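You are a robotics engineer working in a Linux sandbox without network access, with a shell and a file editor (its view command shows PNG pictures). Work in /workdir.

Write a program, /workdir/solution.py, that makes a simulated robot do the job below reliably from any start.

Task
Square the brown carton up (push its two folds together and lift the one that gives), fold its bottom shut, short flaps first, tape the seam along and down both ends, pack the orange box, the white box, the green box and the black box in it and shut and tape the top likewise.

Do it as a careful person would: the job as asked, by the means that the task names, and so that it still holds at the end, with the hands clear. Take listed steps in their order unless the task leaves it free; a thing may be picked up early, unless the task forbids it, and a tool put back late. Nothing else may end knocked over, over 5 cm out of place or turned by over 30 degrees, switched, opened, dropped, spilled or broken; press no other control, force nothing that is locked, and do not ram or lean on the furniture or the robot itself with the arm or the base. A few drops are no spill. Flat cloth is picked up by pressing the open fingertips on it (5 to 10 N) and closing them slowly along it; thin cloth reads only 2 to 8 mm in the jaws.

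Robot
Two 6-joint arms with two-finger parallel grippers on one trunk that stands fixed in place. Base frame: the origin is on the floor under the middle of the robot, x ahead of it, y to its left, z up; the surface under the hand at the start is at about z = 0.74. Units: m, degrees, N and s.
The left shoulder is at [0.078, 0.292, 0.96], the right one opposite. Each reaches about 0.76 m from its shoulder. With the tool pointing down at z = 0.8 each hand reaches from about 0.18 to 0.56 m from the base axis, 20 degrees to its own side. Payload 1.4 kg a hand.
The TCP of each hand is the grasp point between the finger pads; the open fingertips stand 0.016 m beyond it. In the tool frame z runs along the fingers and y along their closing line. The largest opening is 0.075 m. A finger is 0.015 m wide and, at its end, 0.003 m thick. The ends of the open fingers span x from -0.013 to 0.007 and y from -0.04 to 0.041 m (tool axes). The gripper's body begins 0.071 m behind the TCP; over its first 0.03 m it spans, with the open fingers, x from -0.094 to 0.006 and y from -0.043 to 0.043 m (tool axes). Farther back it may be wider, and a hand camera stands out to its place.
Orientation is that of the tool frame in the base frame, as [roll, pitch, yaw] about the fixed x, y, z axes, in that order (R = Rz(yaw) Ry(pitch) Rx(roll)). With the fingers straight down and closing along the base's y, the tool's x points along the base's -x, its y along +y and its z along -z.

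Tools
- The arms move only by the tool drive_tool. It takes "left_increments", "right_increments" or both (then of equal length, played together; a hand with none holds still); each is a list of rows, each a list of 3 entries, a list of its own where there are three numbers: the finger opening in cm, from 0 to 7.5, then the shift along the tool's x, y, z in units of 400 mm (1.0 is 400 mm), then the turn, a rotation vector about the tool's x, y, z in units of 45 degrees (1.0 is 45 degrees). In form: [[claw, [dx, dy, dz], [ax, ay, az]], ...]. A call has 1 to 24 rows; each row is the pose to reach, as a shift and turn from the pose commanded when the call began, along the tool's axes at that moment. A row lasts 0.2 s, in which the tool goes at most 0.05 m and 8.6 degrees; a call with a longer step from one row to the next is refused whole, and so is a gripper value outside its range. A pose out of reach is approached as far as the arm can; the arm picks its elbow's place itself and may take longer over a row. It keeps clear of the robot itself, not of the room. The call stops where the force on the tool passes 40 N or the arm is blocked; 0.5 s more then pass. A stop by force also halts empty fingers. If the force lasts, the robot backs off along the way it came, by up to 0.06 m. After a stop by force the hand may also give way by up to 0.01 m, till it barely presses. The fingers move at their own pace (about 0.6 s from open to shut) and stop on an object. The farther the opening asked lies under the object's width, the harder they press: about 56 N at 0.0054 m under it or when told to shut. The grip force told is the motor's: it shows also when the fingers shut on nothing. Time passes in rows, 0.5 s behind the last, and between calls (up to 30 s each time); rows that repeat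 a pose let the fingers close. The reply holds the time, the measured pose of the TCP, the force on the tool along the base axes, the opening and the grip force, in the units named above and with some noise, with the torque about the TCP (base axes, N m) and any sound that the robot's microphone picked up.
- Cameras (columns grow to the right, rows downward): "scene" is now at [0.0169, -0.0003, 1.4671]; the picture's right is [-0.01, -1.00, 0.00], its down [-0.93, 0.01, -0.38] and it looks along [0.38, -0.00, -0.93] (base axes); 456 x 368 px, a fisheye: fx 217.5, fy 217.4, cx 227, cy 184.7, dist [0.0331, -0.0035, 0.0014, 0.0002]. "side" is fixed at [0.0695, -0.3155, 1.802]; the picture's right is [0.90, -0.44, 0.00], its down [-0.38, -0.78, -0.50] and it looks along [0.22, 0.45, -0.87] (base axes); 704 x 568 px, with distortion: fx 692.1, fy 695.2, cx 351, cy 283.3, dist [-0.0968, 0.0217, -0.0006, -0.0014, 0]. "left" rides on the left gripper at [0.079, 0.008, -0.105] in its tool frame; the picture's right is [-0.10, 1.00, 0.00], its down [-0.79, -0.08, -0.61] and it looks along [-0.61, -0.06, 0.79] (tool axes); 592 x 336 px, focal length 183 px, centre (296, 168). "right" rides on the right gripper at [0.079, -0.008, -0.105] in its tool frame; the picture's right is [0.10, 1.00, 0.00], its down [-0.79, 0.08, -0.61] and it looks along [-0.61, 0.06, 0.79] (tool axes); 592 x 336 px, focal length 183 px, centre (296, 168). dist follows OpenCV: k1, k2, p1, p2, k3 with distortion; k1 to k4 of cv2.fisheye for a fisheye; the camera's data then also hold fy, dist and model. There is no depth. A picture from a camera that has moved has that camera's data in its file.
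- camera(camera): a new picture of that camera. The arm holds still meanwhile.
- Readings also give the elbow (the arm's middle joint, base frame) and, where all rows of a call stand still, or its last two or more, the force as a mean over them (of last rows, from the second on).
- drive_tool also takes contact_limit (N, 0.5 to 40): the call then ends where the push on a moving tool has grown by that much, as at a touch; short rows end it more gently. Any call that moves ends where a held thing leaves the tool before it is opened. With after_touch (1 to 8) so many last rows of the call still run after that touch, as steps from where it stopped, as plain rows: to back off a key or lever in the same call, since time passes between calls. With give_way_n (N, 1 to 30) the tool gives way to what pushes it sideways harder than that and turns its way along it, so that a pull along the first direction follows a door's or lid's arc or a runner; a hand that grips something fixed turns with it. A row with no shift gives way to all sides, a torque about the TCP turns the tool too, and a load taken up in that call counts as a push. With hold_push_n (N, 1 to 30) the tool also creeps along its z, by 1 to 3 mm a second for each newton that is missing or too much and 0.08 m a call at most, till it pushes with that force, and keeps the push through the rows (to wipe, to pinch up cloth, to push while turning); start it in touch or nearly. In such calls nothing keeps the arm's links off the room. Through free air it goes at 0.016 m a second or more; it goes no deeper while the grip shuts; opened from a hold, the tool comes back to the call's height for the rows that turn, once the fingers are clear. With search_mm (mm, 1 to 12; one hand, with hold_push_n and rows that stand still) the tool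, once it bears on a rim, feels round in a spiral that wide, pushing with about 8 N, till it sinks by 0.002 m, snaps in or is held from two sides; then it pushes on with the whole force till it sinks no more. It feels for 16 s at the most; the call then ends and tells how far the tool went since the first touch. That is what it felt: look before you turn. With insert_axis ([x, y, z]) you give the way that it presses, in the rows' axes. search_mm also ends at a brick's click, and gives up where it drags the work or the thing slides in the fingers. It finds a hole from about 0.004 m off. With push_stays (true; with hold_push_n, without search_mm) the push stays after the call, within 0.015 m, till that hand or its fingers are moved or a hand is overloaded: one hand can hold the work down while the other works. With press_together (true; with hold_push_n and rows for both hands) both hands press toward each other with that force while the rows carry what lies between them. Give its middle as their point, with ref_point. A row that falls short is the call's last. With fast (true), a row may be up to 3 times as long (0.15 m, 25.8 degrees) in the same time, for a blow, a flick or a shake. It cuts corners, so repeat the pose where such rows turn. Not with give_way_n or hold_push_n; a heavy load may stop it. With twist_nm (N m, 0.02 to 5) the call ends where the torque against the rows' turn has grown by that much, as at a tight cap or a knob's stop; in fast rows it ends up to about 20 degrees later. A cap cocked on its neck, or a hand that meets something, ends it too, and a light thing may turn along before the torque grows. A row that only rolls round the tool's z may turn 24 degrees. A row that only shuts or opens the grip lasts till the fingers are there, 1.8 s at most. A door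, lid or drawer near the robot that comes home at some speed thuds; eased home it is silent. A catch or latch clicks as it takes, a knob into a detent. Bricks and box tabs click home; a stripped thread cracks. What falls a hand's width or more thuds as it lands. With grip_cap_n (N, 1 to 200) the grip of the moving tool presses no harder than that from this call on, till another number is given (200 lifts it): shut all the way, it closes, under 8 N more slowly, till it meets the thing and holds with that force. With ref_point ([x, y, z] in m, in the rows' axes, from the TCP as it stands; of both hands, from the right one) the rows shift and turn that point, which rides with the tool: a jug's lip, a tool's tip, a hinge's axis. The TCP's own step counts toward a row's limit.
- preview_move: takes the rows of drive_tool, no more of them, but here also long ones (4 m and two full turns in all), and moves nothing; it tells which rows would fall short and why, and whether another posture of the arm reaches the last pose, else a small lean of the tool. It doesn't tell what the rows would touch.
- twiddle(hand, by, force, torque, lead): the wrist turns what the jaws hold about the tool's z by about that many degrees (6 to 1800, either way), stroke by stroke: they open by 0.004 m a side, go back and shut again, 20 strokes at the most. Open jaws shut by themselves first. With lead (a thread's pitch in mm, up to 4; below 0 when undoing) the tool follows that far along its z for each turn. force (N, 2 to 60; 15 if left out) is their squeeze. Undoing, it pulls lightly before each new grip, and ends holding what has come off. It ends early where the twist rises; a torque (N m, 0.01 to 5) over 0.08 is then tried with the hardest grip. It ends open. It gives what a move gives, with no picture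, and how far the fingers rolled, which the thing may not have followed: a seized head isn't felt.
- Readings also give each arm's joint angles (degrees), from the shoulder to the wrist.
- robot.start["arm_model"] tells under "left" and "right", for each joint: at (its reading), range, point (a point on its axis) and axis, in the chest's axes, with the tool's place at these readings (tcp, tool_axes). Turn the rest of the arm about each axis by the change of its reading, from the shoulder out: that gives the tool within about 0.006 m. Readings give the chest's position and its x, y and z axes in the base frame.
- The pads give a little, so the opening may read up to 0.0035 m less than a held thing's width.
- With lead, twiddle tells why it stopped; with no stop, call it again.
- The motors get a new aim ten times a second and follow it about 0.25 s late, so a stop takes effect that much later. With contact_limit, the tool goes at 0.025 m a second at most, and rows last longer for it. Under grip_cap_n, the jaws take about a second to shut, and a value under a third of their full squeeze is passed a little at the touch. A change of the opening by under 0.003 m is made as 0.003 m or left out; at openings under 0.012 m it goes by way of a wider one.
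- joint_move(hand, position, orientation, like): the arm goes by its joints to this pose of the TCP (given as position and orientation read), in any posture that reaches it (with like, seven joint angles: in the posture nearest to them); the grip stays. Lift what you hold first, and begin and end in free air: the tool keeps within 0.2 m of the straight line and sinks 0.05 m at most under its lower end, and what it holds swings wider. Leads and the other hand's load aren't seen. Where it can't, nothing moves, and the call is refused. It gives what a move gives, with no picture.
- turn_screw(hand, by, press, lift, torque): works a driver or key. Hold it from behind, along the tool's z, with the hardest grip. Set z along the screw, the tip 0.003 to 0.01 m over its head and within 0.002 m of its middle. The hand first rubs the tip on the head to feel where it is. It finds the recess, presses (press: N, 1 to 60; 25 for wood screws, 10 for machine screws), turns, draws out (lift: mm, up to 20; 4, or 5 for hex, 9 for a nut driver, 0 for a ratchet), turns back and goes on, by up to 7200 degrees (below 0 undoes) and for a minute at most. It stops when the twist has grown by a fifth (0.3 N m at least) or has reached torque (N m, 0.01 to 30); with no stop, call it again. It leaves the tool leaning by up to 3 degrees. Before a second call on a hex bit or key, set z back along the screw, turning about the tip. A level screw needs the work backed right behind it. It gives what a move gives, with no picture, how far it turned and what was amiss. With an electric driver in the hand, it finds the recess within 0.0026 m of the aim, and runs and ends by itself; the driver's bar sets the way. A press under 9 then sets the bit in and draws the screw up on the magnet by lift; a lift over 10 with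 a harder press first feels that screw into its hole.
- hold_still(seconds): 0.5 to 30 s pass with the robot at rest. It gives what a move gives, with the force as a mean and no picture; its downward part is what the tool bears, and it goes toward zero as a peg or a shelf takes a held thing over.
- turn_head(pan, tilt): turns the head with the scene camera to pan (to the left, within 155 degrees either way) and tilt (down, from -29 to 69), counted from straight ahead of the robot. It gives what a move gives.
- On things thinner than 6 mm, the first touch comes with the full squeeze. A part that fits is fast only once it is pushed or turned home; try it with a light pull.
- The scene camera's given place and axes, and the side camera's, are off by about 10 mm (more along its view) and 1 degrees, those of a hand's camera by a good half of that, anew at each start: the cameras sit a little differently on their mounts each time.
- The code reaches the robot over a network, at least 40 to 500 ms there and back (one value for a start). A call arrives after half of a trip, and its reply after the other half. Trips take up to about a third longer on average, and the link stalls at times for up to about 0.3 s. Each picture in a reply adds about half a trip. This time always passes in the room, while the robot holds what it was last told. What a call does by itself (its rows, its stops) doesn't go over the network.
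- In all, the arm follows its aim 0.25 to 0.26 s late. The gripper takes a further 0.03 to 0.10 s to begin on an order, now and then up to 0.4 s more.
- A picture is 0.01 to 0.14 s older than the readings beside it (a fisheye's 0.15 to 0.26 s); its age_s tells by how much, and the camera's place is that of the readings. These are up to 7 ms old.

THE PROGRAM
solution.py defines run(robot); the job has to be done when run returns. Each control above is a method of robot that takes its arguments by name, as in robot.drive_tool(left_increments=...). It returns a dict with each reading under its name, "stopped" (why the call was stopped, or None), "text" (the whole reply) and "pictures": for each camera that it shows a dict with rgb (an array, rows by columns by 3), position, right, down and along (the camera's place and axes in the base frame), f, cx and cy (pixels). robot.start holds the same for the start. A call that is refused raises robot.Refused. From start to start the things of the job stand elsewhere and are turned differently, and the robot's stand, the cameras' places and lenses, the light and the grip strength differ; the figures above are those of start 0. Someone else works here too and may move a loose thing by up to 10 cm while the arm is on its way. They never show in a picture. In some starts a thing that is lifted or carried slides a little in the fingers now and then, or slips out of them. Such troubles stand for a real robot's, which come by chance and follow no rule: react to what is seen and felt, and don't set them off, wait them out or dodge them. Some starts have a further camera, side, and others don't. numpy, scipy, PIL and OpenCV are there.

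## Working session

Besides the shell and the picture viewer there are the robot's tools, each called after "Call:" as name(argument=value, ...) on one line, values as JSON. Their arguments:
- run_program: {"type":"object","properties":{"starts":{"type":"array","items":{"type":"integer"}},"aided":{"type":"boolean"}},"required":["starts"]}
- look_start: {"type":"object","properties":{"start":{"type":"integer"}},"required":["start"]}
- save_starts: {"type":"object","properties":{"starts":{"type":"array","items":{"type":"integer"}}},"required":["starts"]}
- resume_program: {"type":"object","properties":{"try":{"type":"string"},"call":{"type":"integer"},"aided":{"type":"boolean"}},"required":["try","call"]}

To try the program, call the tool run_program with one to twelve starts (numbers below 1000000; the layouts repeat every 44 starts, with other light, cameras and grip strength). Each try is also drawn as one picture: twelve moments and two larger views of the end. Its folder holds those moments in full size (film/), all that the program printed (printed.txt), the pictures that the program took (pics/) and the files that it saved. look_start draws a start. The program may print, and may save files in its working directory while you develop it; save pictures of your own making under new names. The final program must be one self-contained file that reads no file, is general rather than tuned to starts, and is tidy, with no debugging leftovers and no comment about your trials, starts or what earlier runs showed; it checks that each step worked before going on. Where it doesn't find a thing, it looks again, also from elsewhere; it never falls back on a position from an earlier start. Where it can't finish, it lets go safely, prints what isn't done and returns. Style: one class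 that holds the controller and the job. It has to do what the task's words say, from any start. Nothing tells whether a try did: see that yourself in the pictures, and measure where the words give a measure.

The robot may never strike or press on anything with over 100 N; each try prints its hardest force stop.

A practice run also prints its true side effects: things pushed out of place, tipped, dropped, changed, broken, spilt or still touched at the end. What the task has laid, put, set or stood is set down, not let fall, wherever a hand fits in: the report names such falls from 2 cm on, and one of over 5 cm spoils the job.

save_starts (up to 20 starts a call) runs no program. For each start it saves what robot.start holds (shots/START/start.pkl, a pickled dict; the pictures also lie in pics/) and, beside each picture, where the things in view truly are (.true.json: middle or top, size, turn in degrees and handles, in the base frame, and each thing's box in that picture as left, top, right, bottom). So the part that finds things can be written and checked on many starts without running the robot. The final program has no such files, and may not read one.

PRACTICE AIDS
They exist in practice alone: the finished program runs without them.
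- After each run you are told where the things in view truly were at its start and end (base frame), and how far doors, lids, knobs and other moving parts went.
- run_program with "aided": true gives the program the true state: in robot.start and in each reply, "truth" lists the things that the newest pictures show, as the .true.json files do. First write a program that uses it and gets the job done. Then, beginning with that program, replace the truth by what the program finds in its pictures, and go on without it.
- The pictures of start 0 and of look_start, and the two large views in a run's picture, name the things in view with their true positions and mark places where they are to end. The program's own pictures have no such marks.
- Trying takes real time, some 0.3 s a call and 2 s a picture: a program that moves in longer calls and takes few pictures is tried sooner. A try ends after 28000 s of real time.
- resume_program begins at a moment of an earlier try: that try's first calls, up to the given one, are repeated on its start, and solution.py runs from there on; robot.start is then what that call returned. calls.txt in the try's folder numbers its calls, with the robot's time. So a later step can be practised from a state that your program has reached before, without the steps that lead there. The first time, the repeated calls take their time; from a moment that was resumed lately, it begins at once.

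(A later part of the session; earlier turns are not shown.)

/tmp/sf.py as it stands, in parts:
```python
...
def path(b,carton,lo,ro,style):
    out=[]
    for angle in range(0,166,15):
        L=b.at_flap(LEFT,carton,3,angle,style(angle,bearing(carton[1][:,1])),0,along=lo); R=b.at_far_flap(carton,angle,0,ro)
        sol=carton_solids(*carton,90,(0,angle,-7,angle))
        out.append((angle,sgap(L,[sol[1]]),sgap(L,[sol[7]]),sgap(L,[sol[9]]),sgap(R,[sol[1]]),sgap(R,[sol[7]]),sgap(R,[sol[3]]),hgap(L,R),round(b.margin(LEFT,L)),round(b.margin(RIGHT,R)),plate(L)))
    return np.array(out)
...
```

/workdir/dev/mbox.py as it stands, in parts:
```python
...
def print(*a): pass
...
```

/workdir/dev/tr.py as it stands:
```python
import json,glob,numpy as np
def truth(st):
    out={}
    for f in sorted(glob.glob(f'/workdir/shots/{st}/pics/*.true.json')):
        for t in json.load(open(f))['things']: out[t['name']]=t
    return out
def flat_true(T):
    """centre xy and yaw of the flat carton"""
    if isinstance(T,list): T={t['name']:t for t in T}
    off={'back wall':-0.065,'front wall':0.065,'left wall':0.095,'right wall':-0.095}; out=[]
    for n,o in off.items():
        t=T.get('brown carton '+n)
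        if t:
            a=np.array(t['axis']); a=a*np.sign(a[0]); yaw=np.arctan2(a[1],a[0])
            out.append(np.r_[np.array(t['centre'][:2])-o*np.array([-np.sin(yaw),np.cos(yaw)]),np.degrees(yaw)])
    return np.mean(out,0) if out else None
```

```bash
cd /workdir && cat src/e_tape.py; cat dev/wrap.py dev/mock.py dev/mk2.sh dev/brief.sh
```

```text
    # ---- The tape gun. A hold is the pose of the left hand in the gun's frame. ----

    TAPING_HOLD = (vec(-0.062, -0.017, 0), rot(X, 180))
    SHIFTING_HOLDS = [(vec(-0.085, -0.017, 0.002), rot(Z, turn) @ rot(Y, -tilt) @ DOWN)
                      for turn, tilt in ((0, 0), (180, 0), (0, 15), (180, 15), (0, 30), (0, 42))]

    def find_gun(self):
        def find(view):
            for guess, reach, turn in ((self.gun_place, 0.14, 30), ((0.44, 0.2, 0), 0.36, 180)):
                for shape in (gun_lying, gun_overturned):
                    if guess is not None and (found := locate(view, shape, 'red', guess, reach, turn))[1] > 0.55:
                        return found[0], shape
            return None
        self.gun_place, self.gun_shape = self.seek('tape gun', find)

    def at_lying_gun(self, place, hold, rise=0):
        frame = rot(Z, place[2])
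        return vec(*place[:2], TABLE + GUN[2] / 2 + rise) + frame @ hold[0], frame @ hold[1]

    def holds_gun(self):
        return self.claw[LEFT] == 0 and abs(self.opening(LEFT) - 0.022) < 0.005

    def grasp_gun(self, hold):
        """Grips the lying gun, after a last look at it from close by."""
        middle, axes = self.at_lying_gun(self.gun_place, (vec(-0.04, -0.01, 0), hold[1]))
        self.swing((*self.reaching(LEFT, lambda axes: (middle - 0.16 * axes[:, 2], axes), axes, 2), 6), hold=2)
        view = self.look(LEFT)
        self.gun_place, [(points, matched)] = fit_outline(lambda x: (self.gun_shape(*x), [view]), self.gun_place,
                                                          (0.01, 0.01, 4), 'red', (14, 6, 3))
        if matched < 0.5 * max(points, 30):
            raise Failure('the tape gun is not where it was')
        position, axes = self.at_lying_gun(self.gun_place, hold)
        self.move((position - 0.05 * axes[:, 2], axes))
        self.settle((position, axes))
        self.grip(LEFT, 0, grip_cap_n=200)
        if not self.holds_gun():
            raise Failure('the tape gun was missed')
        self.gun_hold, self.burden[LEFT] = hold, (GUN_WEIGHT * Z, (GUN_MIDDLE - hold[0]) @ hold[1])

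    def check_hold(self):
        """Looks how far the gun has slid and turned in the fingers."""
        view, (position, axes), (grasp, grasp_axes) = self.look(LEFT), self.pose(LEFT), self.gun_hold

        def hold(slip):
            return grasp + (slip[0], 0, slip[1]), rot(Y, slip[2]) @ grasp_axes

        def build(slip):
            gun = axes @ hold(slip)[1].T
            return gun_solids(position - gun @ hold(slip)[0], gun), [view]
        slip, [(points, matched)] = fit_outline(build, np.zeros(3), (0.006, 0.003, 4), 'red', (24, 12, 6, 3))
        if matched > 0.5 * points:
            self.gun_hold = hold(slip)

    def release_gun(self, position, axes):
        """Sets the gun down from just over the mat and takes the hand away."""
        self.settle((position + 0.015 * Z, axes), tolerance=0.002, tries=2)
        self.move((position - 0.003 * Z, axes), step=0.004, hold=1)
        self.burden[LEFT] = None
        self.move((position, axes), hold=2)
        self.grip(LEFT, 6, grip_cap_n=200)
        self.move([(position - 0.05 * axes[:, 2], axes), (position - 0.05 * axes[:, 2] + 0.06 * Z, axes)])
        self.park(LEFT)

    def plan_shift(self, goal):
        """The best (cost, hold, poses) for taking the lying gun to a goal, or as far toward it as the arm can."""
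        plans = []
        for (rank, hold), laps in itertools.product(enumerate(self.SHIFTING_HOLDS), (0, -360, 360)):
            (start, axes), (end, _) = (self.at_lying_gun(place, hold) for place in (self.gun_place, goal))
            turn = wrap(goal[2] - self.gun_place[2], 360) + laps
            way = [(start + (end - start) * share, rot(Z, turn * share) @ axes) for share in np.linspace(0, 1, 13)]
            poses = list(itertools.takewhile(lambda pose: self.margin(LEFT, pose) > 3, way))
            if len(poses) > 1 and abs(turn) < 270 and clearance(way[0], 0.06, [bounds(self.solids)]) > 0.003:
                plans.append((abs(turn) / 100 + rank / 10 + (len(way) - len(poses)) / 3, hold, poses))
        if not plans:
            raise Failure('the tape gun is out of reach')
        return min(plans, key=lambda plan: plan[0])

    def right_gun(self):
        """Lifts the overturned gun by its end in a loose grip till it hangs, and lays it down the other way round."""
        def at(x, z, tilt):
            return vec(x, y, TABLE + z), facing(LEFT, 0, tilt)
        self.grasp_gun((vec(-0.112, -0.017, -0.006), rot(Y, -36) @ DOWN))
        (x, y, _), length = self.aim[LEFT][0], 0.286
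        self.burden[LEFT] = GUN_WEIGHT / 2 * Z, 0 * Z
        self.grip(LEFT, 0, grip_cap_n=10)
        self.move([at(0.44 + (x - 0.44) * np.cos(angle), 0.025 + length * np.sin(angle), 36 + 10 * angle)
                   for angle in np.radians(range(10, 91, 10))], step=0.015, hold=4)
        self.grip(LEFT, 0, grip_cap_n=200)
        way = [at(0.35 + length * np.sin(angle), 0.008 + 0.021 * np.sin(angle) + length * np.cos(angle), 32 - 8 * angle)
               for angle in np.radians(range(20, 91, 10))]
        self.move([(way[0][0] + 0.025 * Z, way[0][1]), way[0]], step=0.01)
        self.grip(LEFT, 0, grip_cap_n=10)
        self.move(way[:-1], step=0.015)
        self.release_gun(*way[-1])
        self.gun_place = vec(0.5, y, 180)

    def shift_gun(self, goal):
        """Takes the gun, just clear of the mat, to some (x, y, yaw); if it lies by the carton, to the left first."""
        for _ in range(8):
            self.find_gun()
            x, y, yaw = self.gun_place
            aim = goal if self.gun_shape is gun_lying else vec(0.46, self.gun_home[1], 0)
            if np.hypot(x - aim[0], y - aim[1]) > 0.02 or abs(wrap(yaw - aim[2], 360)) > 8:
                _, hold, poses = self.plan_shift(vec(x, aim[1], yaw) if y < self.spot[1] + 0.17 else aim)
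                self.grasp_gun(hold)
                self.move([(position + 0.015 * Z, axes) for position, axes in poses], step=0.012)
                self.release_gun(*poses[-1])
                self.gun_place = vec(*placed(-hold[0] @ hold[1], *poses[-1])[:2], bearing((poses[-1][1] @ hold[1].T)[:, 0]))
            elif self.gun_shape is gun_overturned:
                self.right_gun()
            else:
                return
        raise Failure('the tape gun could not be brought to its place')

    def carry_gun(self, by_way_of, goal):
        """Turns the gun evenly to a pose of the hand, while its roller goes there by way of some point."""
        (start, axes), roller = self.aim[LEFT], self.roller_in_hand()
        points = np.array([placed(roller, start, axes), by_way_of, placed(roller, *goal)])
        poses = []
        for share in np.linspace(0, 1, 11)[1:]:
            turning = axes @ turned(turn_between(axes, goal[1]) * share)
            poses.append(([np.interp(share, (0, 0.6, 1), values) for values in points.T] - turning @ roller, turning))
        self.move(poses, step=0.03, hold=1)

    def put_gun_down(self):
        """Lays the gun back where it was taken from, passing to the left of the carton."""
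        pose = self.at_lying_gun(self.gun_place, self.gun_hold)
        height = max(placed(self.roller_in_hand(), *self.aim[LEFT])[2] - 0.05, TABLE + 0.07)
        self.carry_gun(vec(0.38, self.spot[1] + 0.19, height), (pose[0] + 0.03 * Z, pose[1]))
        self.release_gun(*pose)

    # ---- Taping ----

    def roller_in_hand(self):
        return (ROLLER - self.gun_hold[0]) @ self.gun_hold[1]

    def roller(self, carton):
        """Where the roller is in the carton's frame."""
        return (placed(self.roller_in_hand(), *self.pose(LEFT)) - carton[0]) @ carton[1]

    def at_seam(self, carton, point, lean, force=0 * Z):
        """The left hand's aim for the roller at a point of the carton's frame, with the gun leaning ahead."""
        (centre, frame), (grasp, axes) = carton, self.gun_hold
        gun = frame @ rot(Y, lean) @ np.c_[-Z, -X, Y]
        pose = centre + frame @ point + gun @ (grasp - ROLLER), gun @ axes
        return self.pushing(LEFT, pose, frame @ force, self.roller_in_hand())

    def on_lid(self, carton, x, y, height, force=0, lean=41):
        """The aim for the right hand's shut fingers, their sloping backs lying across the seam and pressing down."""
        centre, frame = carton
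        point = centre + frame @ (x, y, HINGES[0] + CARD / 2 + height)
        return (*self.reaching(RIGHT, lambda axes: self.pushing(RIGHT, tip_on(point, axes), -force * Z),
                               facing(RIGHT, lean, 6, bearing(frame[:, 0]), 90), 3), 0)

    def hold_flaps(self, carton):
        """Presses both long flaps down on the far half of the seam."""
        self.swing(right=self.on_lid(carton, 0.055, 0.024, 0.085))
        self.settle(right=self.on_lid(carton, 0.055, 0.024, 0.05), tries=2)
        self.confirm_carton()
        self.move(right=[self.on_lid(carton, 0.055, y, height, force) for y, height, force in
                         ((0.024, 0.036, 2), (0.022, 0.02, 7), (0.019, 0.008, 10))], step=0.008)
        self.bear_down(RIGHT, lambda rise: self.on_lid(carton, 0.055, 0.018, rise, 12), 13)

    def brace(self, carton):
        """Takes the right hand off the seam and presses on the carton beside it."""
        self.move(right=[self.on_lid(carton, 0.055, 0.018, 0), self.on_lid(carton, 0.055, 0.01, 0.03),
                         self.on_lid(carton, 0.03, -0.052, 0.03, lean=38)], step=0.015)
        self.settle(right=self.on_lid(carton, 0.01, -0.052, 0.012, lean=38), tries=2)
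        self.move(right=self.on_lid(carton, 0.01, -0.052, 0, lean=38), step=0.006)
        self.bear_down(RIGHT, lambda rise: self.on_lid(carton, 0.01, -0.052, rise, 12, 38), 12)

    def draw(self, carton, x, z, ahead=0, down=0):
        """Aims the roller at a point of the seam's plane with some force; tells the (x, z) that it has got to."""
        self.steer -= 0.6 * self.roller(carton)[1]
        lean = np.interp(x, (-0.04, 0.08), (15, 42))
        self.move(self.at_seam(carton, vec(x, self.steer, z), lean, vec(ahead, 0, -down)), step=0.008, hold=1)
        x, y, z = self.roller(carton)
        if abs(y) > 0.025:
            raise Failure('the roller left the seam')
        return x, z

    def start_tape(self, carton):
        """Sticks the tape on the near end and draws it up, round the edge and a third of the way along."""
        end, top = ROLLER_WAY
        self.move([self.at_seam(carton, vec(-0.13, 0, height), 15) for height in (0.07, -0.005)], step=0.025)
        self.settle(self.at_seam(carton, vec(-end - 0.012, 0, 0), 15))
        self.steer = 0
        self.draw(carton, -end, 0, 2)
        wall = np.median([self.draw(carton, -end, height, 5)[0] for height in np.arange(0, 0.04, 0.009)])
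        for height in np.arange(0.04, top + 0.028, 0.004):
            if self.draw(carton, -end, height, 3.3 + 100 * max(height - top, 0))[0] > wall + 0.013:
                break
        else:
            raise Failure('the roller is caught at the near end')
        self.steer = 0
        for x in np.arange(wall + 0.018, -0.025, 0.014):
            if self.draw(carton, x, top, down=7)[1] < top - 0.02:
                raise Failure('the roller fell back off the lid')

    def finish_tape(self, carton):
        """Draws the tape on to the far edge and down that end."""
        end, top = ROLLER_WAY
        lid = np.median([self.draw(carton, x, top, down=7)[1] for x in np.linspace(self.roller(carton)[0], 0.08, 7)[1:]])
        for x in np.arange(0.085, end + 0.036, 0.005):
            x, z = self.draw(carton, x, top, down=6)
            if z < lid - 0.005 and x > end - 0.01:
                break
        else:
            raise Failure('the roller is caught at the far end')
        self.draw(carton, end + 0.002, lid - 0.022)
        self.draw(carton, end, lid - 0.022, -2.5, 0.5)
        for height in np.linspace(lid - 0.022, 0.008, 4):
            self.heard = ''
            self.draw(carton, end, height, -5, 0.5)

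    def cut_tape(self, carton):
        """Rocks the gun back till its blade parts the tape, and takes both hands away."""
        lean = 42
        while 'snap' not in self.heard and lean > 26:
            lean -= 4
            self.move(self.at_seam(carton, vec(ROLLER_WAY[0], self.steer, 0.008), lean, -4 * X), hold=1)
        self.move([self.at_seam(carton, vec(*point), lean) for *point, lean in (
            (0.135, 0, 0.008, lean), (0.15, 0, 0.03, 24), (0.16, 0, 0.06, 15), (0.15, 0.05, 0.075, 10),
            (0.11, 0.125, 0.06, 10))], step=0.015)
        self.move(right=self.on_lid(carton, 0.01, -0.07, 0.07))
        self.park(RIGHT)

    def inspect_tape(self, stance):
        """Looks at the lid and at both ends for the tape."""
        centre, frame = carton = self.find_carton(stance, SHUT)
        yaw, end = bearing(frame[:, 0]), LENGTH / 2 + CARD
        covers = [tape_cover(self.look('scene'), carton, SEAM)]
        poses = {LEFT: (centre + frame @ (0.18, 0.09, 0.062), facing(LEFT, 33, -10, yaw, -140), OPEN),
                 RIGHT: (centre + frame @ (-0.088, -0.086, 0.076), facing(RIGHT, 30, 33, yaw, 34), OPEN)}
        raised = {hand: (position + 0.05 * Z, *rest) for hand, (position, *rest) in poses.items()}
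        self.swing(**raised)
        self.move(**poses, hold=2)
        for hand in HANDS:
            covers.append(tape_cover(self.look(hand), carton, [(SIDE[hand] * end, z) for z in np.linspace(0.036, 0.014, 8)]))
        self.move(**raised)
        self.park(*HANDS)
        if min(covers) < 0.85:
            self.taped = None
            raise Failure('the tape does not cover the seam and both ends')

    def tape_seam(self, stance):
        """Tapes the seam on top of the carton, along and down both ends.

        The gun is first turned on the mat, since the far end needs a hold that its place of rest doesn't allow.
        """
        if self.taped is not stance:
            self.shift_gun(vec(0.41, max(self.gun_home[1] - 0.065, self.spot[1] + 0.29), -105))
            self.hold_flaps(self.place_carton(stance, CREASED, SHUT))
            carton = self.find_carton(stance, SHUT)
            self.grasp_gun(self.TAPING_HOLD)
            self.move([self.shifted(LEFT, height * Z) for height in (0.01, 0.03)], step=0.02)
            self.carry_gun(placed(vec(-0.03, 0.135, 0.085), *carton), self.at_seam(carton, vec(-0.125, 0.02, 0.085), 15))
            self.check_hold()
            self.start_tape(carton)
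            self.brace(carton)
            self.finish_tape(carton)
            self.taped = stance
            self.cut_tape(carton)
            self.put_gun_down()
        self.inspect_tape(stance)

# ---- dev wrapper ----
import builtins,pickle,base64,json,time,traceback
np.set_printoptions(precision=4,suppress=True,linewidth=220)
_LOG=open('log.txt','w')
def print(*a): builtins.print(*a,file=_LOG,flush=True)
RESUME=pickle.loads(base64.b64decode(RESUME_B64)) if RESUME_B64 else None
V=vec; _S=[]
def _logged(name,fmt):
    f=globals()[name]
    def g(*a,**k):
        r=f(*a,**k); t=fmt(r,*a,**k)
        if t: print('  ',t)
        return r
    globals()[name]=g
_logged('fit_carton',lambda r,v,sh,*a:'carton %s %.2f %s'%(r[0].round(3),r[1],getattr(sh,'keywords','')))
_logged('tape_cover',lambda r,*a:'cover %.2f'%r)
_logged('fit_box',lambda r,v,c,*a:_S[0].box_show(c,v,*r))
_logged('fit_outline',lambda r,b,x0,sp,c,*a:'calib %s'%r[1].sum(0) if len(x0)>9 else 'confirm %s %s'%((r[0]*(1000,1000,1)).round(),r[1][0]) if b.__name__=='moved' else 'gunfit %s %s'%(r[0].round(3),r[1][0]) if c=='red' else '')
class Proxy:
    def __init__(p,robot):
        p.robot=robot; p.n=RESUME['n'] if RESUME else 0; p.f=open('states.pkl','wb'); p.Refused=robot.Refused; p.start=robot.start
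        p.truth={}; p.note(robot.start); p.owner=None; p.j=open('calls.jsonl','w')
        if 'left_position' not in p.start: p.start=robot.hold_still(seconds=0.5); p.n+=1; p.note(p.start)
    def note(p,r):
        if r.get('truth'): p.truth={t['name']:t for t in r['truth']}
    def dump(p,step=None):
        pickle.dump({'n':p.n,'step':step,'vars':{k:v for k,v in vars(p.owner).items() if k not in('robot','reading','views')}},p.f); p.f.flush()
    def __getattr__(p,name):
        def call(**kw):
            p.n+=1
            r=getattr(p.robot,name)(**kw); p.note(r)
            p.j.write(json.dumps({'n':p.n,'name':name,'r':{k:v for k,v in r.items() if k not in('pictures','text')}},default=str)+'\n'); p.j.flush()
            if r.get('stopped'): print('#%d STOPPED'%p.n,r['stopped'][:110])
            for k in r:
                if 'out of reach' in k or (k=='heard' and set(r[k].split(', '))-{'rip','snap'}): print('#%d'%p.n,k[:25],str(r[k])[:150])
            return r
        return call
class Dev(CartonPacker):
    def __init__(s,robot):
        super().__init__(Proxy(robot)); s.robot.owner=s; s.views=[]; s.trace=[]; s.done=0; _S.append(s)
        if RESUME: vars(s).update(RESUME['vars'])
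    def T(s,name): return s.robot.truth.get(name)
    def mark(s,name):
        s.robot.dump(name); print('== MARK',name,'call',s.robot.n,'t=%.0f'%s.reading['clock'])
    def steps(s):
        def wrap_(i,name,f):
            def g():
                try: f()
                except Exception as e:
                    s.flush(); print('#%d FAILED'%s.robot.n,name,'|',str(e)[:90],'|','<'.join(x.name for x in traceback.extract_tb(e.__traceback__)[:0:-1])); s.show(); s.robot.dump('fail'); raise
                s.done=i+1; s.mark(name)
            return g
        names='calibrated stock lined squared stood bottom tape1 over orange white green black top tape2 home'.split()
        all_=[(n,wrap_(i,n,f)) for i,(n,(_,f)) in enumerate(zip(names,super().steps()))]
        return all_[s.done:names.index(globals().get('LAST','home'))+1]
    def play(s,rows,**kw):
        for h in rows:
            bad=min(min(*(q-RANGES[:,0]),*(RANGES[:,1]-q)) for q,c in rows[h])
            if bad<-1: print('!! joint limit',h,round(bad,1),[q.round() for q,c in rows[h] if min(*(q-RANGES[:,0]),*(RANGES[:,1]-q))==bad][0],'<'.join(x.name for x in traceback.extract_stack()[-2:-5:-1]))
        try: super().play(rows,**kw)
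        finally: s.robot.dump()
    def look(s,c):
        if c=='side':
            try: s.robot.camera(camera=c); s.robot.dump()
            except s.robot.Refused: pass
            return
        v=super().look(c); s.robot.dump()
        s.views.append(dict(v,rgb=v['rgb'].astype(np.uint8),n=s.robot.n,truth=dict(s.robot.truth),why=[x.name for x in traceback.extract_stack()[-8:-1]])); return v
    def draw(s,carton,*a,**k):
        try: return super().draw(carton,*a,**k)
        finally: h=str(s.reading.get('heard')); s.trace.append('%d,%d,%d/%d,%d'%(*(s.roller(carton)*1000).round(),*(s.force(LEFT)@carton[1]).round()[::2])+'*'*('rip' in h)+'!'*('snap' in h))
    def flush(s):
        if s.trace: print('   tape',' '.join(s.trace)); s.trace=[]
    def cut_tape(s,c): s.flush(); s.mark('down'); n=s.robot.n; super().cut_tape(c); print('   cut',s.robot.n-n-2,s.heard)
    def start_tape(s,c): s.gun_show(); s.mark('held'); super().start_tape(c)
    def plan_shift(s,goal):
        r=super().plan_shift(goal); print('   shift',s.gun_place.round(3),'->',goal.round(3),'cost %.2f'%r[0],'hold',[i for i,h in enumerate(s.SHIFTING_HOLDS) if h is r[1]],len(r[2])); return r
    def pick_box(s,c,h,box,*hold): r=super().pick_box(c,h,box,*hold); print('   pick',c,h,np.round(hold,3),s.opening(h),r); return r
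    def turn_box(s,*a): print('   turn'); super().turn_box(*a)
    def stow_box(s,carton,*a):
        super().stow_box(carton,*a); c,F=carton
        if s.robot.truth: s.look(RIGHT); print('   in carton',*[(n,(((V(*t['centre'])-c*(1,1,0))@F-(0,0,0.757))*1000).round().astype(int).tolist(),round(wrap(t['yaw']-bearing(F[:,1]),180)),t['tilt']) for n in BOXES if (t:=s.T(n+' box')) and t['centre'][1]>-0.2])
    def push_long_flap(s,*a): super().push_long_flap(*a); s.show('long')
    def bear_down(s,h,*a): r=super().bear_down(h,*a); print('   bear',h,round(r*1000,1),s.force(h).round()); return r
    def push_short_flaps(s,*a): super().push_short_flaps(*a); s.show('short',())
    def gun_show(s,h=LEFT):
        g=s.T('red tape gun'); p,R=s.pose(h); G=R@s.TAPING_HOLD[1].T; p=p-G@s.TAPING_HOLD[0]
        if g: print('   gun',h,((V(*g['centre'])-p)@G*1000).round(),((V(*g['handles'][0])-p)@G*1000+(93,17,0)).round() if 'handles' in g else '')
    def box_show(s,c,v,p,sc):
        t=s.T(c+' box')
        if t:
            e=V(*(p[:2]-t['centre'][:2])*1000,wrap(p[2]-t['yaw'],180))
            if np.abs(e).max()>9 or sc<0.55: return 'see %s %s %s %.2f %s'%(c,v['camera'],e.round(),sc,'tilt %s'%t['tilt'] if t['tilt'] else '')
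        elif sc<0.55: return 'see %s %s %s %.2f'%(c,v['camera'],p.round(3),sc)
    def show(s,t='',hands=HANDS):
        c=s.T('brown carton') or {}
        if c or hands: print('#%d'%s.robot.n,t,*[f"{h[0]}{s.tip(h).round(3)} F{s.force(h).round()}" for h in hands],' '.join(sorted(f"{x['name'][13:].replace(' flap','').replace(' bottom','B').replace(' top','T')}={x['now']:.0f}" for x in s.robot.truth.values() if 'now' in x and abs(x['now'])>2 and 'left wall' not in x['name'] and 'back wall' not in x['name'])),c.get('centre',''),c.get('yaw',''),c.get('tilt',''))
def main(b): b.run()
def run(robot):
    b=Dev(robot)
    try: main(b)
    except BaseException: print(traceback.format_exc()[-900:])
    finally:
        b.robot.dump('end'); pickle.dump(b.views,open('views.pkl','wb'))
exec(open('/workdir/dev/off.py').read())
def mocked(st=26):
    b=CartonPacker(Fake(st)); b.low=[]
    def play(rows,**k):
        for h in rows:
            m=min(min(*(q-RANGES[:,0]),*(RANGES[:,1]-q),inverse(h,*forward(h,q))[1]) for q,c in rows[h]); b.low.append((round(m,1),h,rows[h][-1][0].round()))
            p,R=forward(h,rows[h][-1][0]); b.command[h]=(p,R)
            b.reading=dict(b.reading); b.reading[h+'_position']=p; b.reading[h+'_orientation']=Rotation.from_matrix(R).as_euler('xyz',degrees=True)
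    b.play=play; b.show=b.gun_show=b.look=b.wait=lambda *a:None; b.park(*HANDS)
    def rep(t): print(t,[min((x for x in b.low if x[1]==h),key=lambda x:x[0],default=None) for h in HANDS]); b.low.clear()
    b.rep=rep; return b
from scipy.spatial import ConvexHull
def sdist(P,S):
    e=ConvexHull(S).equations; return (P@e[:,:3].T+e[:,3]).max(1).min()
def hgap(pl,pr,ol=0,orr=0):
    a=min(sdist(placed(hand_points(ol),*pl[:2]),placed(s,*pr[:2])) for s in hand_solids(orr))
    return round(1000*min(a,min(sdist(placed(hand_points(orr),*pr[:2]),placed(s,*pl[:2])) for s in hand_solids(ol))))
def sgap(p,solids,o=0): return round(1000*min(sdist(placed(hand_points(o),*p[:2]),s) for s in solids))
def plate(p): return sgap(p,[block((0,-0.4,0.86),(0.16,0.4,0.9))])
#!/bin/bash
# usage: mk2.sh [run call|mark] < body (defines main(b))
cd /workdir
python3 - "$@" > /tmp/res.py <<'P'
import sys,pickle,base64,glob
b=''
if len(sys.argv)>2:
    a=sys.argv[1].split("/"); d=glob.glob("/workdir/runs/%03d_start%s"%(int(a[0]),a[1] if len(a)>1 else "*"))[0]; f=open(d+'/states.pkl','rb'); got=None
    try:
        while True:
            x=pickle.load(f)
            if str(x['n'])==sys.argv[2] or x['step']==sys.argv[2]: got=x
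    except EOFError: pass
    assert got; b=base64.b64encode(pickle.dumps(got)).decode(); print('resume',d.split('/')[-1],'call',got['n'],file=sys.stderr)
print('RESUME_B64=%r'%b)
P
cat /tmp/res.py src/[a-y]_*.py dev/wrap.py - > solution.py
python3 -m py_compile solution.py
#!/bin/bash
# brief.sh run-prefix : only the unusual lines of the logs
for d in /workdir/runs/$1${3-*}; do echo "--- $(basename $d) $(tail -1 $d/calls.txt | cut -c1-40)"; python3 - $d/log.txt ${2:-230} <<'P'
import sys,re
L=open(sys.argv[1],errors='replace').read().split('\n'); out=[]; i=0
for i,l in enumerate(L):
    m=re.match(r'   carton \[(.*)\] ([\d.]+)',l)
    if m:
        grp=[float(x.group(2)) for k in range(max(i-1,0),min(i+2,len(L))) if (x:=re.match(r'   carton \[(.*)\] ([\d.]+)',L[k]))]
        if max(grp)>0.72 and (abs(float(m.group(1).split()[-1]))<4 or float(m.group(2))<max(grp)): continue
    m=re.match(r'   confirm \[(.*)\] \[(.*)\]',l)
    if m:
        a,b=map(int,m.group(2).split())
        if b>0.65*a and max(abs(float(x)) for x in m.group(1).split())<4: continue
    m=re.match(r'   gun \w+ \[(.*?)\]',l)
    if m and max(abs(float(x)) for x in m.group(1).split())<8: continue
    if re.match(r'== MARK|   pick.*True|   gunfit|   tape|   cover 1.00|   in carton|#\d+ (long|short)|   cut [0-4] |   turn|   bear|   calib|$',l): continue
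    print(l[:int(sys.argv[2])])
P
done
```

```bash
cd /workdir && grep -h "STOPPED" runs/*/log.txt | sed 's/#[0-9]* //; s/[0-9.]\+/N/g' | cut -c1-70 | sort | uniq -c | sort -rn | head; grep -A1 -H "STOPPED.*\(slip\|left the\|lost\|no longer\)" runs/0[5-7]*/log.txt | cut -c1-230 | head -70
```

```text
     22 STOPPED stopped in row N (right hand): the force on the tool passed it
     12 STOPPED stopped in row N (left hand): the force on the tool passed its
     12 STOPPED stopped in row N (left hand): the force on the tool changed by
      8 STOPPED stopped in row N (right hand): the arm was blocked; the comman
      7 STOPPED stopped in row N (left hand): the held thing left the tool; th
      6 STOPPED stopped in row N (right hand): the held thing left the tool; t
      1 STOPPED stopped in row N (right hand): the force on the tool changed b
      1 STOPPED stopped in row N (left hand): the arm was blocked (hand on som
      1 STOPPED stopped in row N (left hand): the arm was blocked (arm near th
runs/056_start3/log.txt:#63 STOPPED stopped in row 12 (right hand): the held thing left the tool; the commanded pose is now the measured one
runs/056_start3/log.txt-#63 heard thud
--
runs/066_start0/log.txt:#77 STOPPED stopped in row 10 (right hand): the held thing left the tool; the commanded pose is now the measured one
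runs/066_start0/log.txt-   pick green right [0.    0.    0.    0.014] 0.0462 True
--
runs/072_start2/log.txt:#272 STOPPED stopped in row 7 (left hand): the held thing left the tool; the commanded pose is now the measured one
runs/072_start2/log.txt-#272 FAILED tape1 | stopped in row 7 (left hand): the held thing left the tool; the commanded pose is now the  | play<play<move<take_gun<tape_seam
--
runs/072_start2/log.txt:#289 STOPPED stopped in row 17 (left hand): the held thing left the tool; the commanded pose is now the measured one
runs/072_start2/log.txt-#289 heard thud
--
runs/073_start2/log.txt:#275 STOPPED stopped in row 1 (left hand): the held thing left the tool; the commanded pose is now the measured one
runs/073_start2/log.txt-stop
--
runs/074_start0/log.txt:#264 STOPPED stopped in row 9 (left hand): the held thing left the tool; the commanded pose is now the measured one
runs/074_start0/log.txt-#264 heard thud
--
runs/074_start0/log.txt:#353 STOPPED stopped in row 21 (left hand): the held thing left the tool; the commanded pose is now the measured one
runs/074_start0/log.txt-#353 FAILED tape1 | stopped in row 21 (left hand): the held thing left the tool; the commanded pose is now the | play<play<swing<put_gun_down<tape_seam
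--
runs/074_start2/log.txt:#297 STOPPED stopped in row 9 (left hand): the held thing left the tool; the commanded pose is now the measured one
runs/074_start2/log.txt-#297 FAILED tape1 | stopped in row 9 (left hand): the held thing left the tool; the commanded pose is now the  | play<play<move<tape_seam
--
runs/074_start2/log.txt:#467 STOPPED stopped in row 16 (right hand): the held thing left the tool; the commanded pose is now the measured one
runs/074_start2/log.txt-#467 heard thud
--
runs/074_start37/log.txt:#197 STOPPED stopped in row 6 (right hand): the held thing left the tool; the commanded pose is now the measured one
runs/074_start37/log.txt-#197 FAILED stood | stopped in row 6 (right hand): the held thing left the tool; the commanded pose is now the | play<play<move<stand_up
--
runs/074_start4/log.txt:#120 STOPPED stopped in row 8 (right hand): the held thing left the tool; the commanded pose is now the measured one
runs/074_start4/log.txt-   pick white right [0.    0.    0.    0.014] 0.0464 True
--
runs/074_start4/log.txt:#168 STOPPED stopped in row 8 (right hand): the held thing left the tool; the commanded pose is now the measured one
runs/074_start4/log.txt-   pick black right [0.    0.    0.    0.014] 0.0464 True
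--
runs/074_start4/log.txt:#533 STOPPED stopped in row 5 (left hand): the held thing left the tool; the commanded pose is now the measured one
runs/074_start4/log.txt-#533 heard thud
```

```bash
cd /workdir && cat dev/off.py; cat dev/dry2.py | head -60; cat dev/hist.py
```

```text
# offline: exec the sources
import glob,pickle,sys,json
sys.path.insert(0,'/workdir/dev')
exec(''.join(open(f).read() for f in sorted(glob.glob('/workdir/src/[a-y]_*.py'))))
np.set_printoptions(precision=4,suppress=True,linewidth=220)
from tr import truth,flat_true
def save(p,im): cv2.imwrite(p,np.ascontiguousarray(np.clip(im,0,255).astype(np.uint8)[:,:,::-1]))
class Fake:
    def __init__(s,st): s.start=pickle.load(open(f'/workdir/shots/{st}/start.pkl','rb'))
    def camera(s,camera): return s.start
def rundir(n): return glob.glob('/workdir/runs/'+('%03d_start%d'%n if isinstance(n,tuple) else f'{int(n):03d}_*'))[0]
def views(n):
    vs=pickle.load(open(rundir(n)+'/views.pkl','rb'))
    for v in vs: v['rgb']=balanced(v['rgb'])
    return vs
def state(n,call=None):
    f=open(rundir(n)+'/states.pkl','rb'); got=None
    try:
        while True:
            x=pickle.load(f)
            if call is None or x['n']==call or x['step']==call: got=x
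    except EOFError: pass
    b=CartonPacker(Fake(int(rundir(n).split('start')[1])%44)); vars(b).update(got['vars']); return b
def draw(view,solids,k=2,colour=None,reach=3):
    im=view['rgb'].copy(); im[view['clear']==0]=im[view['clear']==0]*0.6+(60,0,60)
    im=cv2.resize(im,None,fx=k,fy=k,interpolation=cv2.INTER_CUBIC)
    if solids:
        w,n=outline(view,solids); px=project(view,w@np.concatenate(solids))
        off=find_edges(view,px,n,colour,reach) if colour and len(px) else np.zeros(len(px))
        for p,o in zip(px,off):
            cv2.circle(im,tuple(np.rint(((p+0.5)*k-0.5)*8).astype(int)),8,(255,255,0) if abs(o)<1.2 else (255,0,0),-1,shift=3)
    return im
def tile(ims,c):
    h=max(i.shape[0] for i in ims); w=max(i.shape[1] for i in ims); r=-(-len(ims)//c); W=np.zeros((r*h,c*w,3),np.float32)
    for k,i in enumerate(ims): W[k//c*h:k//c*h+i.shape[0],k%c*w:k%c*w+i.shape[1]]=i
    return W
def remask(b,v):
    if v['camera'] in HANDS:
        h=v['camera']; sol=[block((0.1, y, 0.86), (0.16, y + 0.1, 0.9)) for y in np.arange(-0.4, 0.35, 0.1)]+[placed(s,*forward(h,v['joints'])) for s in hand_solids(0.075)[:3]]
    else: sol=[block((0.1, y, 0.86), (0.16, y + 0.1, 0.9)) for y in np.arange(-0.4, 0.35, 0.1)]
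    v['clear']=v['clear']&(255-cv2.dilate(shadow(v,sol),np.ones((9,9),np.uint8)))

def cviews(r):
    b=state(r); return b,[b.corrected(v,b.arm_errors.get(v['camera']),b.mount_errors[v['camera']]) for v in views(r)]
def unfold(carton,vnear,vlid,vfar,k=1):
    c,F=carton; ys=np.arange(0.075,-0.075,-0.001/k); e,t=LENGTH/2+CARD,HINGES[0]+CARD/2; out=[]
    for v,pts in ((vnear,[(-e,z) for z in np.arange(-0.05,t,0.001/k)]),(vlid,[(x,t) for x in np.arange(-e,e,0.001/k)]),(vfar,[(e,z) for z in np.arange(t,-0.05,-0.001/k)])):
        P=np.array([[(x,y,z) for x,z in pts] for y in ys]); out+=[sample(v['rgb'],project(v,placed(P,c,F))),np.zeros((len(ys),2,3),np.float32)]
    return np.hstack(out)
exec(open('/workdir/dev/mock.py').read())
def dry(y,x=0.39,yaw=26,gy=None):
    b=mocked(26); b.spot=vec(x,y,yaw); gy=gy or y+0.38; b.gun_home=vec(0.42,gy,8); b.low.clear(); out=[]
    for n in ('confirm_carton','wait'): setattr(b,n,lambda *a:None)
    def rep(t):
        out.append('%s %s'%(t,'/'.join('%d'%min((x[0] for x in b.low if x[1]==h),default=99) for h in HANDS))); 
        if V: b.rep(t)
        b.low.clear()
    def fc(stance,*s): b.solids=stance(x,y,yaw,0,s[0]); b.skew=0; return frame_of(b.solids,yaw)
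    def plf(hand,carton,steadying):
        b.follow([{hand:b.at_long_flap(hand,carton,a,f,0.05),OTHER[hand]:steadying(f*np.cos(np.radians(a)))} for a,f in ((-10,0),(10,4),(20,6),(45,5),(60,5),(75,5),(90,5))])
    b.push_long_flap=plf; b.bear_down=lambda h,f,F:b.move(**{h:f(0)}) or 0
    b.find_carton=fc; b.find_tube=lambda:vec(np.clip(x,0.35,0.43),gy-0.31,0); b.opening=lambda h:0.022 if h==LEFT else 0.047
    b.stand_up(); rep('stand'); b.fold_short_flaps(); rep('short')
    b.fold_short_flaps=lambda:None; b.fold_bottom(); rep('long')
    for stance in (on_flaps,upright):
        c=fc(stance,SHUT); b.hold_flaps(c); b.brace(c); rep('hold')
        b.swing(b.at_seam(c,vec(-0.13,0.1,0.13),15)); b.low.clear(); b.move([b.at_seam(c,vec(*p),l) for *p,l in ((-0.15,0.05,0.06,15),(-0.135,0,-0.015,15),(-0.111,0,0.06,15),(-0.04,0,0.06,15),(0.08,0,0.06,42),(0.12,0,0.06,42),(0.111,0,0.008,42))]); b.steer=0; b.cut_tape(c); rep('tape')
    b.park(*HANDS); b.roll_over(on_flaps); rep('roll')
    c=fc(upright,ALL_UP); b.lower=lambda h,*a:b.move(**{h:b.shifted(h,-0.014*Z)}); b.holds_box=lambda h:True
    for berth in b.BERTHS:
        b.swing(right=b.at_box(vec(0.38,-0.4,0,0.81),10,0,0.015,0.019)); b.stow_box(c,berth,(10,0,0.015,0.019))
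    rep('pack'); b.park(*HANDS); b.fold_top(); rep('top')
    print(x,y,yaw,' | '.join(out))
V=False
if __name__=='__main__':
    for y in (-0.1,-0.07,-0.04,0,0.03): dry(y,gy={-0.1:0.23,-0.07:0.26,-0.04:0.29,0:0.38,0.03:0.45}[y])
    for x,yaw in ((0.36,26),(0.42,26),(0.39,18),(0.39,34)): dry(0,x,yaw)
# hist.py run start from to : truth of carton joints per call
import sys,json,glob,numpy as np
d=glob.glob('/workdir/runs/%03d_start%s'%(int(sys.argv[1]),sys.argv[2]))[0]; last=None
for l in open(d+'/calls.jsonl'):
    x=json.loads(l); r=x['r']
    if not int(sys.argv[3])<=x['n']<=int(sys.argv[4]): continue
    T={t['name']:t for t in r.get('truth',[])} if r.get('truth') else {}
    s=' '.join(sorted(f"{k[13:].replace(' flap','').replace(' bottom','B').replace(' top','T')}={t['now']:.0f}" for k,t in T.items() if 'now' in t and abs(t['now'])>1.5 and 'left wall' not in k and 'back wall' not in k))
    c=T.get('brown carton',{})
    f=lambda h:'%s%s F%s'%(h[0],np.round(r[h+'_position'],3).tolist(),np.round(r.get(h+'_mean force',r[h+'_contact_force'])).astype(int).tolist()) if h+'_position' in r else ''
    if x['name']!='camera': print(x['n'],x['name'][:5],'t%.0f'%r.get('clock',0),f('left'),f('right'),s,c.get('centre',''),c.get('yaw',''),c.get('tilt',''))
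```

```bash
cd /workdir && cat dev/mbox.py; cat dev/tr.py; python3 - <<'P'
import sys; sys.path.insert(0,'/workdir/dev')
from tr import truth
for st in range(44):
    T=truth(st)
    print(st,' '.join('%s(%.2f,%.2f,%d)'%(c[0],*T[c+' box']['centre'][:2],(T[c+' box']['yaw']+90)%180-90) for c in ('orange','white','green','black') if c+' box' in T),'flat',[round(v,2) for v in T['brown carton']['centre'][:2]],round(T['brown carton']['yaw'])) if max(T[c+' box']['centre'][0] for c in ('orange','white','green','black') if c+' box' in T)>0.63 else 0
P
```

```text
exec(open('/workdir/dev/mock.py').read())
import time,builtins
def print(*a): pass
for st in (list(map(int,sys.argv[1:])) or range(44)):
    b=mocked(st); T=truth(st); g=T.get('red tape gun',{'centre':[0.4,0.35,0],'yaw':5}); b.gun_place=vec(*g['centre'][:2],g['yaw']); b.flat=flat_true(T) if flat_true(T) is not None else vec(0.3,0.05,0)
    b.boxes={c:vec(*T[c+' box']['centre'][:2],T[c+' box']['yaw'],TABLE) for c in BOXES}; b.find_boxes=lambda w:None; b.find_box=lambda c,v,box:box.copy(); b.holds_box=lambda h:True
    log=[]; tb=b.turn_box
    def turn(hand,poses):
        tb(hand,poses); tip=placed(TIP,*poses[1][:2]); c=min(BOXES,key=lambda c:np.linalg.norm(b.boxes[c][:2]-tip[:2])); x,y,yaw,_=b.boxes[c]
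        h=bearing(vec(x,y)-arm_base(hand)[:2]); a=wrap(yaw-h,180); log.append('T%s%.0f'%(hand[0],a)); n=h+np.sign(a)*8
        b.boxes[c]=vec(*(vec(x,y,0)+0.021*(rot(Z,h+a)-rot(Z,n))@X)[:2],n,TABLE)
    b.turn_box=turn; b.low.clear(); t0=time.time()
    try: b.line_boxes_up([(0.35,g['centre'][1]-0.65-0.08*i) for i in range(4)]); r=''
    except Failure as e: r=str(e)
    m=min(b.low,key=lambda x:x[0])
    if r or log or m[0]<3: builtins.print(st,*log,r,(float(m[0]),m[1],m[2]) if m[0]<3 else '')
builtins.print(time.time()-t0)
import json,glob,numpy as np
def truth(st):
    out={}
    for f in sorted(glob.glob(f'/workdir/shots/{st}/pics/*.true.json')):
        for t in json.load(open(f))['things']: out[t['name']]=t
    return out
def flat_true(T):
    """centre xy and yaw of the flat carton"""
    if isinstance(T,list): T={t['name']:t for t in T}
    off={'back wall':-0.065,'front wall':0.065,'left wall':0.095,'right wall':-0.095}; out=[]
    for n,o in off.items():
        t=T.get('brown carton '+n)
        if t:
            a=np.array(t['axis']); a=a*np.sign(a[0]); yaw=np.arctan2(a[1],a[0])
            out.append(np.r_[np.array(t['centre'][:2])-o*np.array([-np.sin(yaw),np.cos(yaw)]),np.degrees(yaw)])
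    return np.mean(out,0) if out else None
3 o(0.73,-0.09,2) w(0.71,-0.01,4) g(0.57,0.19,61) b(0.71,0.23,-86) flat [0.41, 0.1] -65Traceback (most recent call last):
  File "<stdin>", line 5, in <module>
KeyError: 'brown carton'
```

```bash
cd /workdir && cp -r src /tmp/src_ctx13a && python3 - <<'P'
exec(open('/workdir/dev/ed.py').read())
import inspect
print(open('/workdir/dev/ed.py').read())
import sys; sys.path.insert(0,'/workdir/dev')
from tr import truth,flat_true
for st in range(44):
    T=truth(st)
    B=[(c,T[c+' box']) for c in ('orange','white','green','black') if c+' box' in T]
    if max(t['centre'][0] for c,t in B)>0.66: print(st,' '.join('%s(%.3f,%.2f,%d)'%(c[0],*t['centre'][:2],(t['yaw']+90)%180-90) for c,t in B),'flat',flat_true(T).round(2))
P
```

```text
import sys
def sub(f,a,b):
    p='/workdir/src/'+f; s=open(p).read(); assert s.count(a)==1,(f,s.count(a),a[:60]); open(p,'w').write(s.replace(a,b))
def cut(f,a,z,b):
    p='/workdir/src/'+f; s=open(p).read(); assert s.count(a)==1,(f,s.count(a),a[:60]); i=s.index(a); j=s.index(z,i+1) if z else len(s); open(p,'w').write(s[:i]+b+s[j:])

3 o(0.729,-0.09,2) w(0.713,-0.01,4) g(0.571,0.19,61) b(0.714,0.23,-86) flat [ 0.44  0.04 25.54]
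5 o(0.668,-0.04,-71) w(0.570,-0.05,-52) g(0.508,-0.16,-1) b(0.672,0.17,-83) flat [ 0.38  0.05 15.71]
6 o(0.648,-0.09,-19) w(0.659,0.01,88) g(0.566,0.24,38) b(0.661,0.23,68) flat [ 0.39  0.1  21.7 ]
8 o(0.659,-0.11,-6) w(0.591,-0.02,-79) g(0.614,0.12,18) b(0.722,0.01,-77) flat [ 0.43 -0.03  5.14]
9 o(0.668,-0.14,80) w(0.539,-0.10,56) g(0.670,0.10,-20) b(0.608,0.01,80) flat [  0.37  -0.04 -14.45]
14 o(0.603,-0.18,-1) w(0.718,0.16,74) g(0.680,-0.03,61) b(0.628,0.15,-88) flat [0.48 0.04 6.91]
15 o(0.669,-0.15,-52) w(0.615,-0.03,-32) g(0.676,0.09,-74) b(0.597,0.12,-81) flat [ 0.4  -0.04 18.62]
18 o(0.672,0.03,-59) w(0.567,0.08,70) g(0.689,0.23,-86) b(0.593,0.19,82) flat [  0.39   0.03 -21.16]
19 o(0.608,-0.14,-68) w(0.716,-0.07,-32) g(0.645,0.11,2) b(0.728,0.13,-80) flat [0.46 0.02 0.  ]
20 o(0.637,-0.16,-68) w(0.625,-0.03,42) g(0.574,0.14,-17) b(0.676,0.18,81) flat [0.4  0.07 0.  ]
22 o(0.657,-0.19,24) w(0.729,0.01,63) g(0.586,-0.07,-69) b(0.557,0.13,-70) flat [ 0.4  -0.07  8.62]
27 o(0.680,0.08,77) w(0.538,-0.13,20) g(0.612,-0.03,-80) b(0.622,0.18,84) flat [0.41 0.06 4.  ]
28 o(0.529,-0.21,-55) w(0.606,-0.10,-39) g(0.725,-0.19,-75) b(0.679,0.15,8) flat [  0.42  -0.02 -19.89]
29 o(0.623,-0.15,-84) w(0.522,-0.16,58) g(0.699,0.01,-9) b(0.721,0.10,78) flat [ 0.47  0.07 20.42]
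30 o(0.619,-0.04,-55) w(0.403,-0.16,-22) g(0.549,0.12,69) b(0.666,0.23,-76) flat [0.39 0.06 0.  ]
31 o(0.670,-0.11,-3) w(0.637,-0.02,-3) g(0.612,0.09,-65) b(0.558,0.23,38) flat [4.200e-01 1.000e-02 2.811e+01]
34 o(0.608,0.04,-90) w(0.688,-0.00,-67) g(0.637,0.18,72) b(0.641,0.31,21) flat [0.45 0.1  1.72]Traceback (most recent call last):
  File "<stdin>", line 9, in <module>
AttributeError: 'NoneType' object has no attribute 'round'
```

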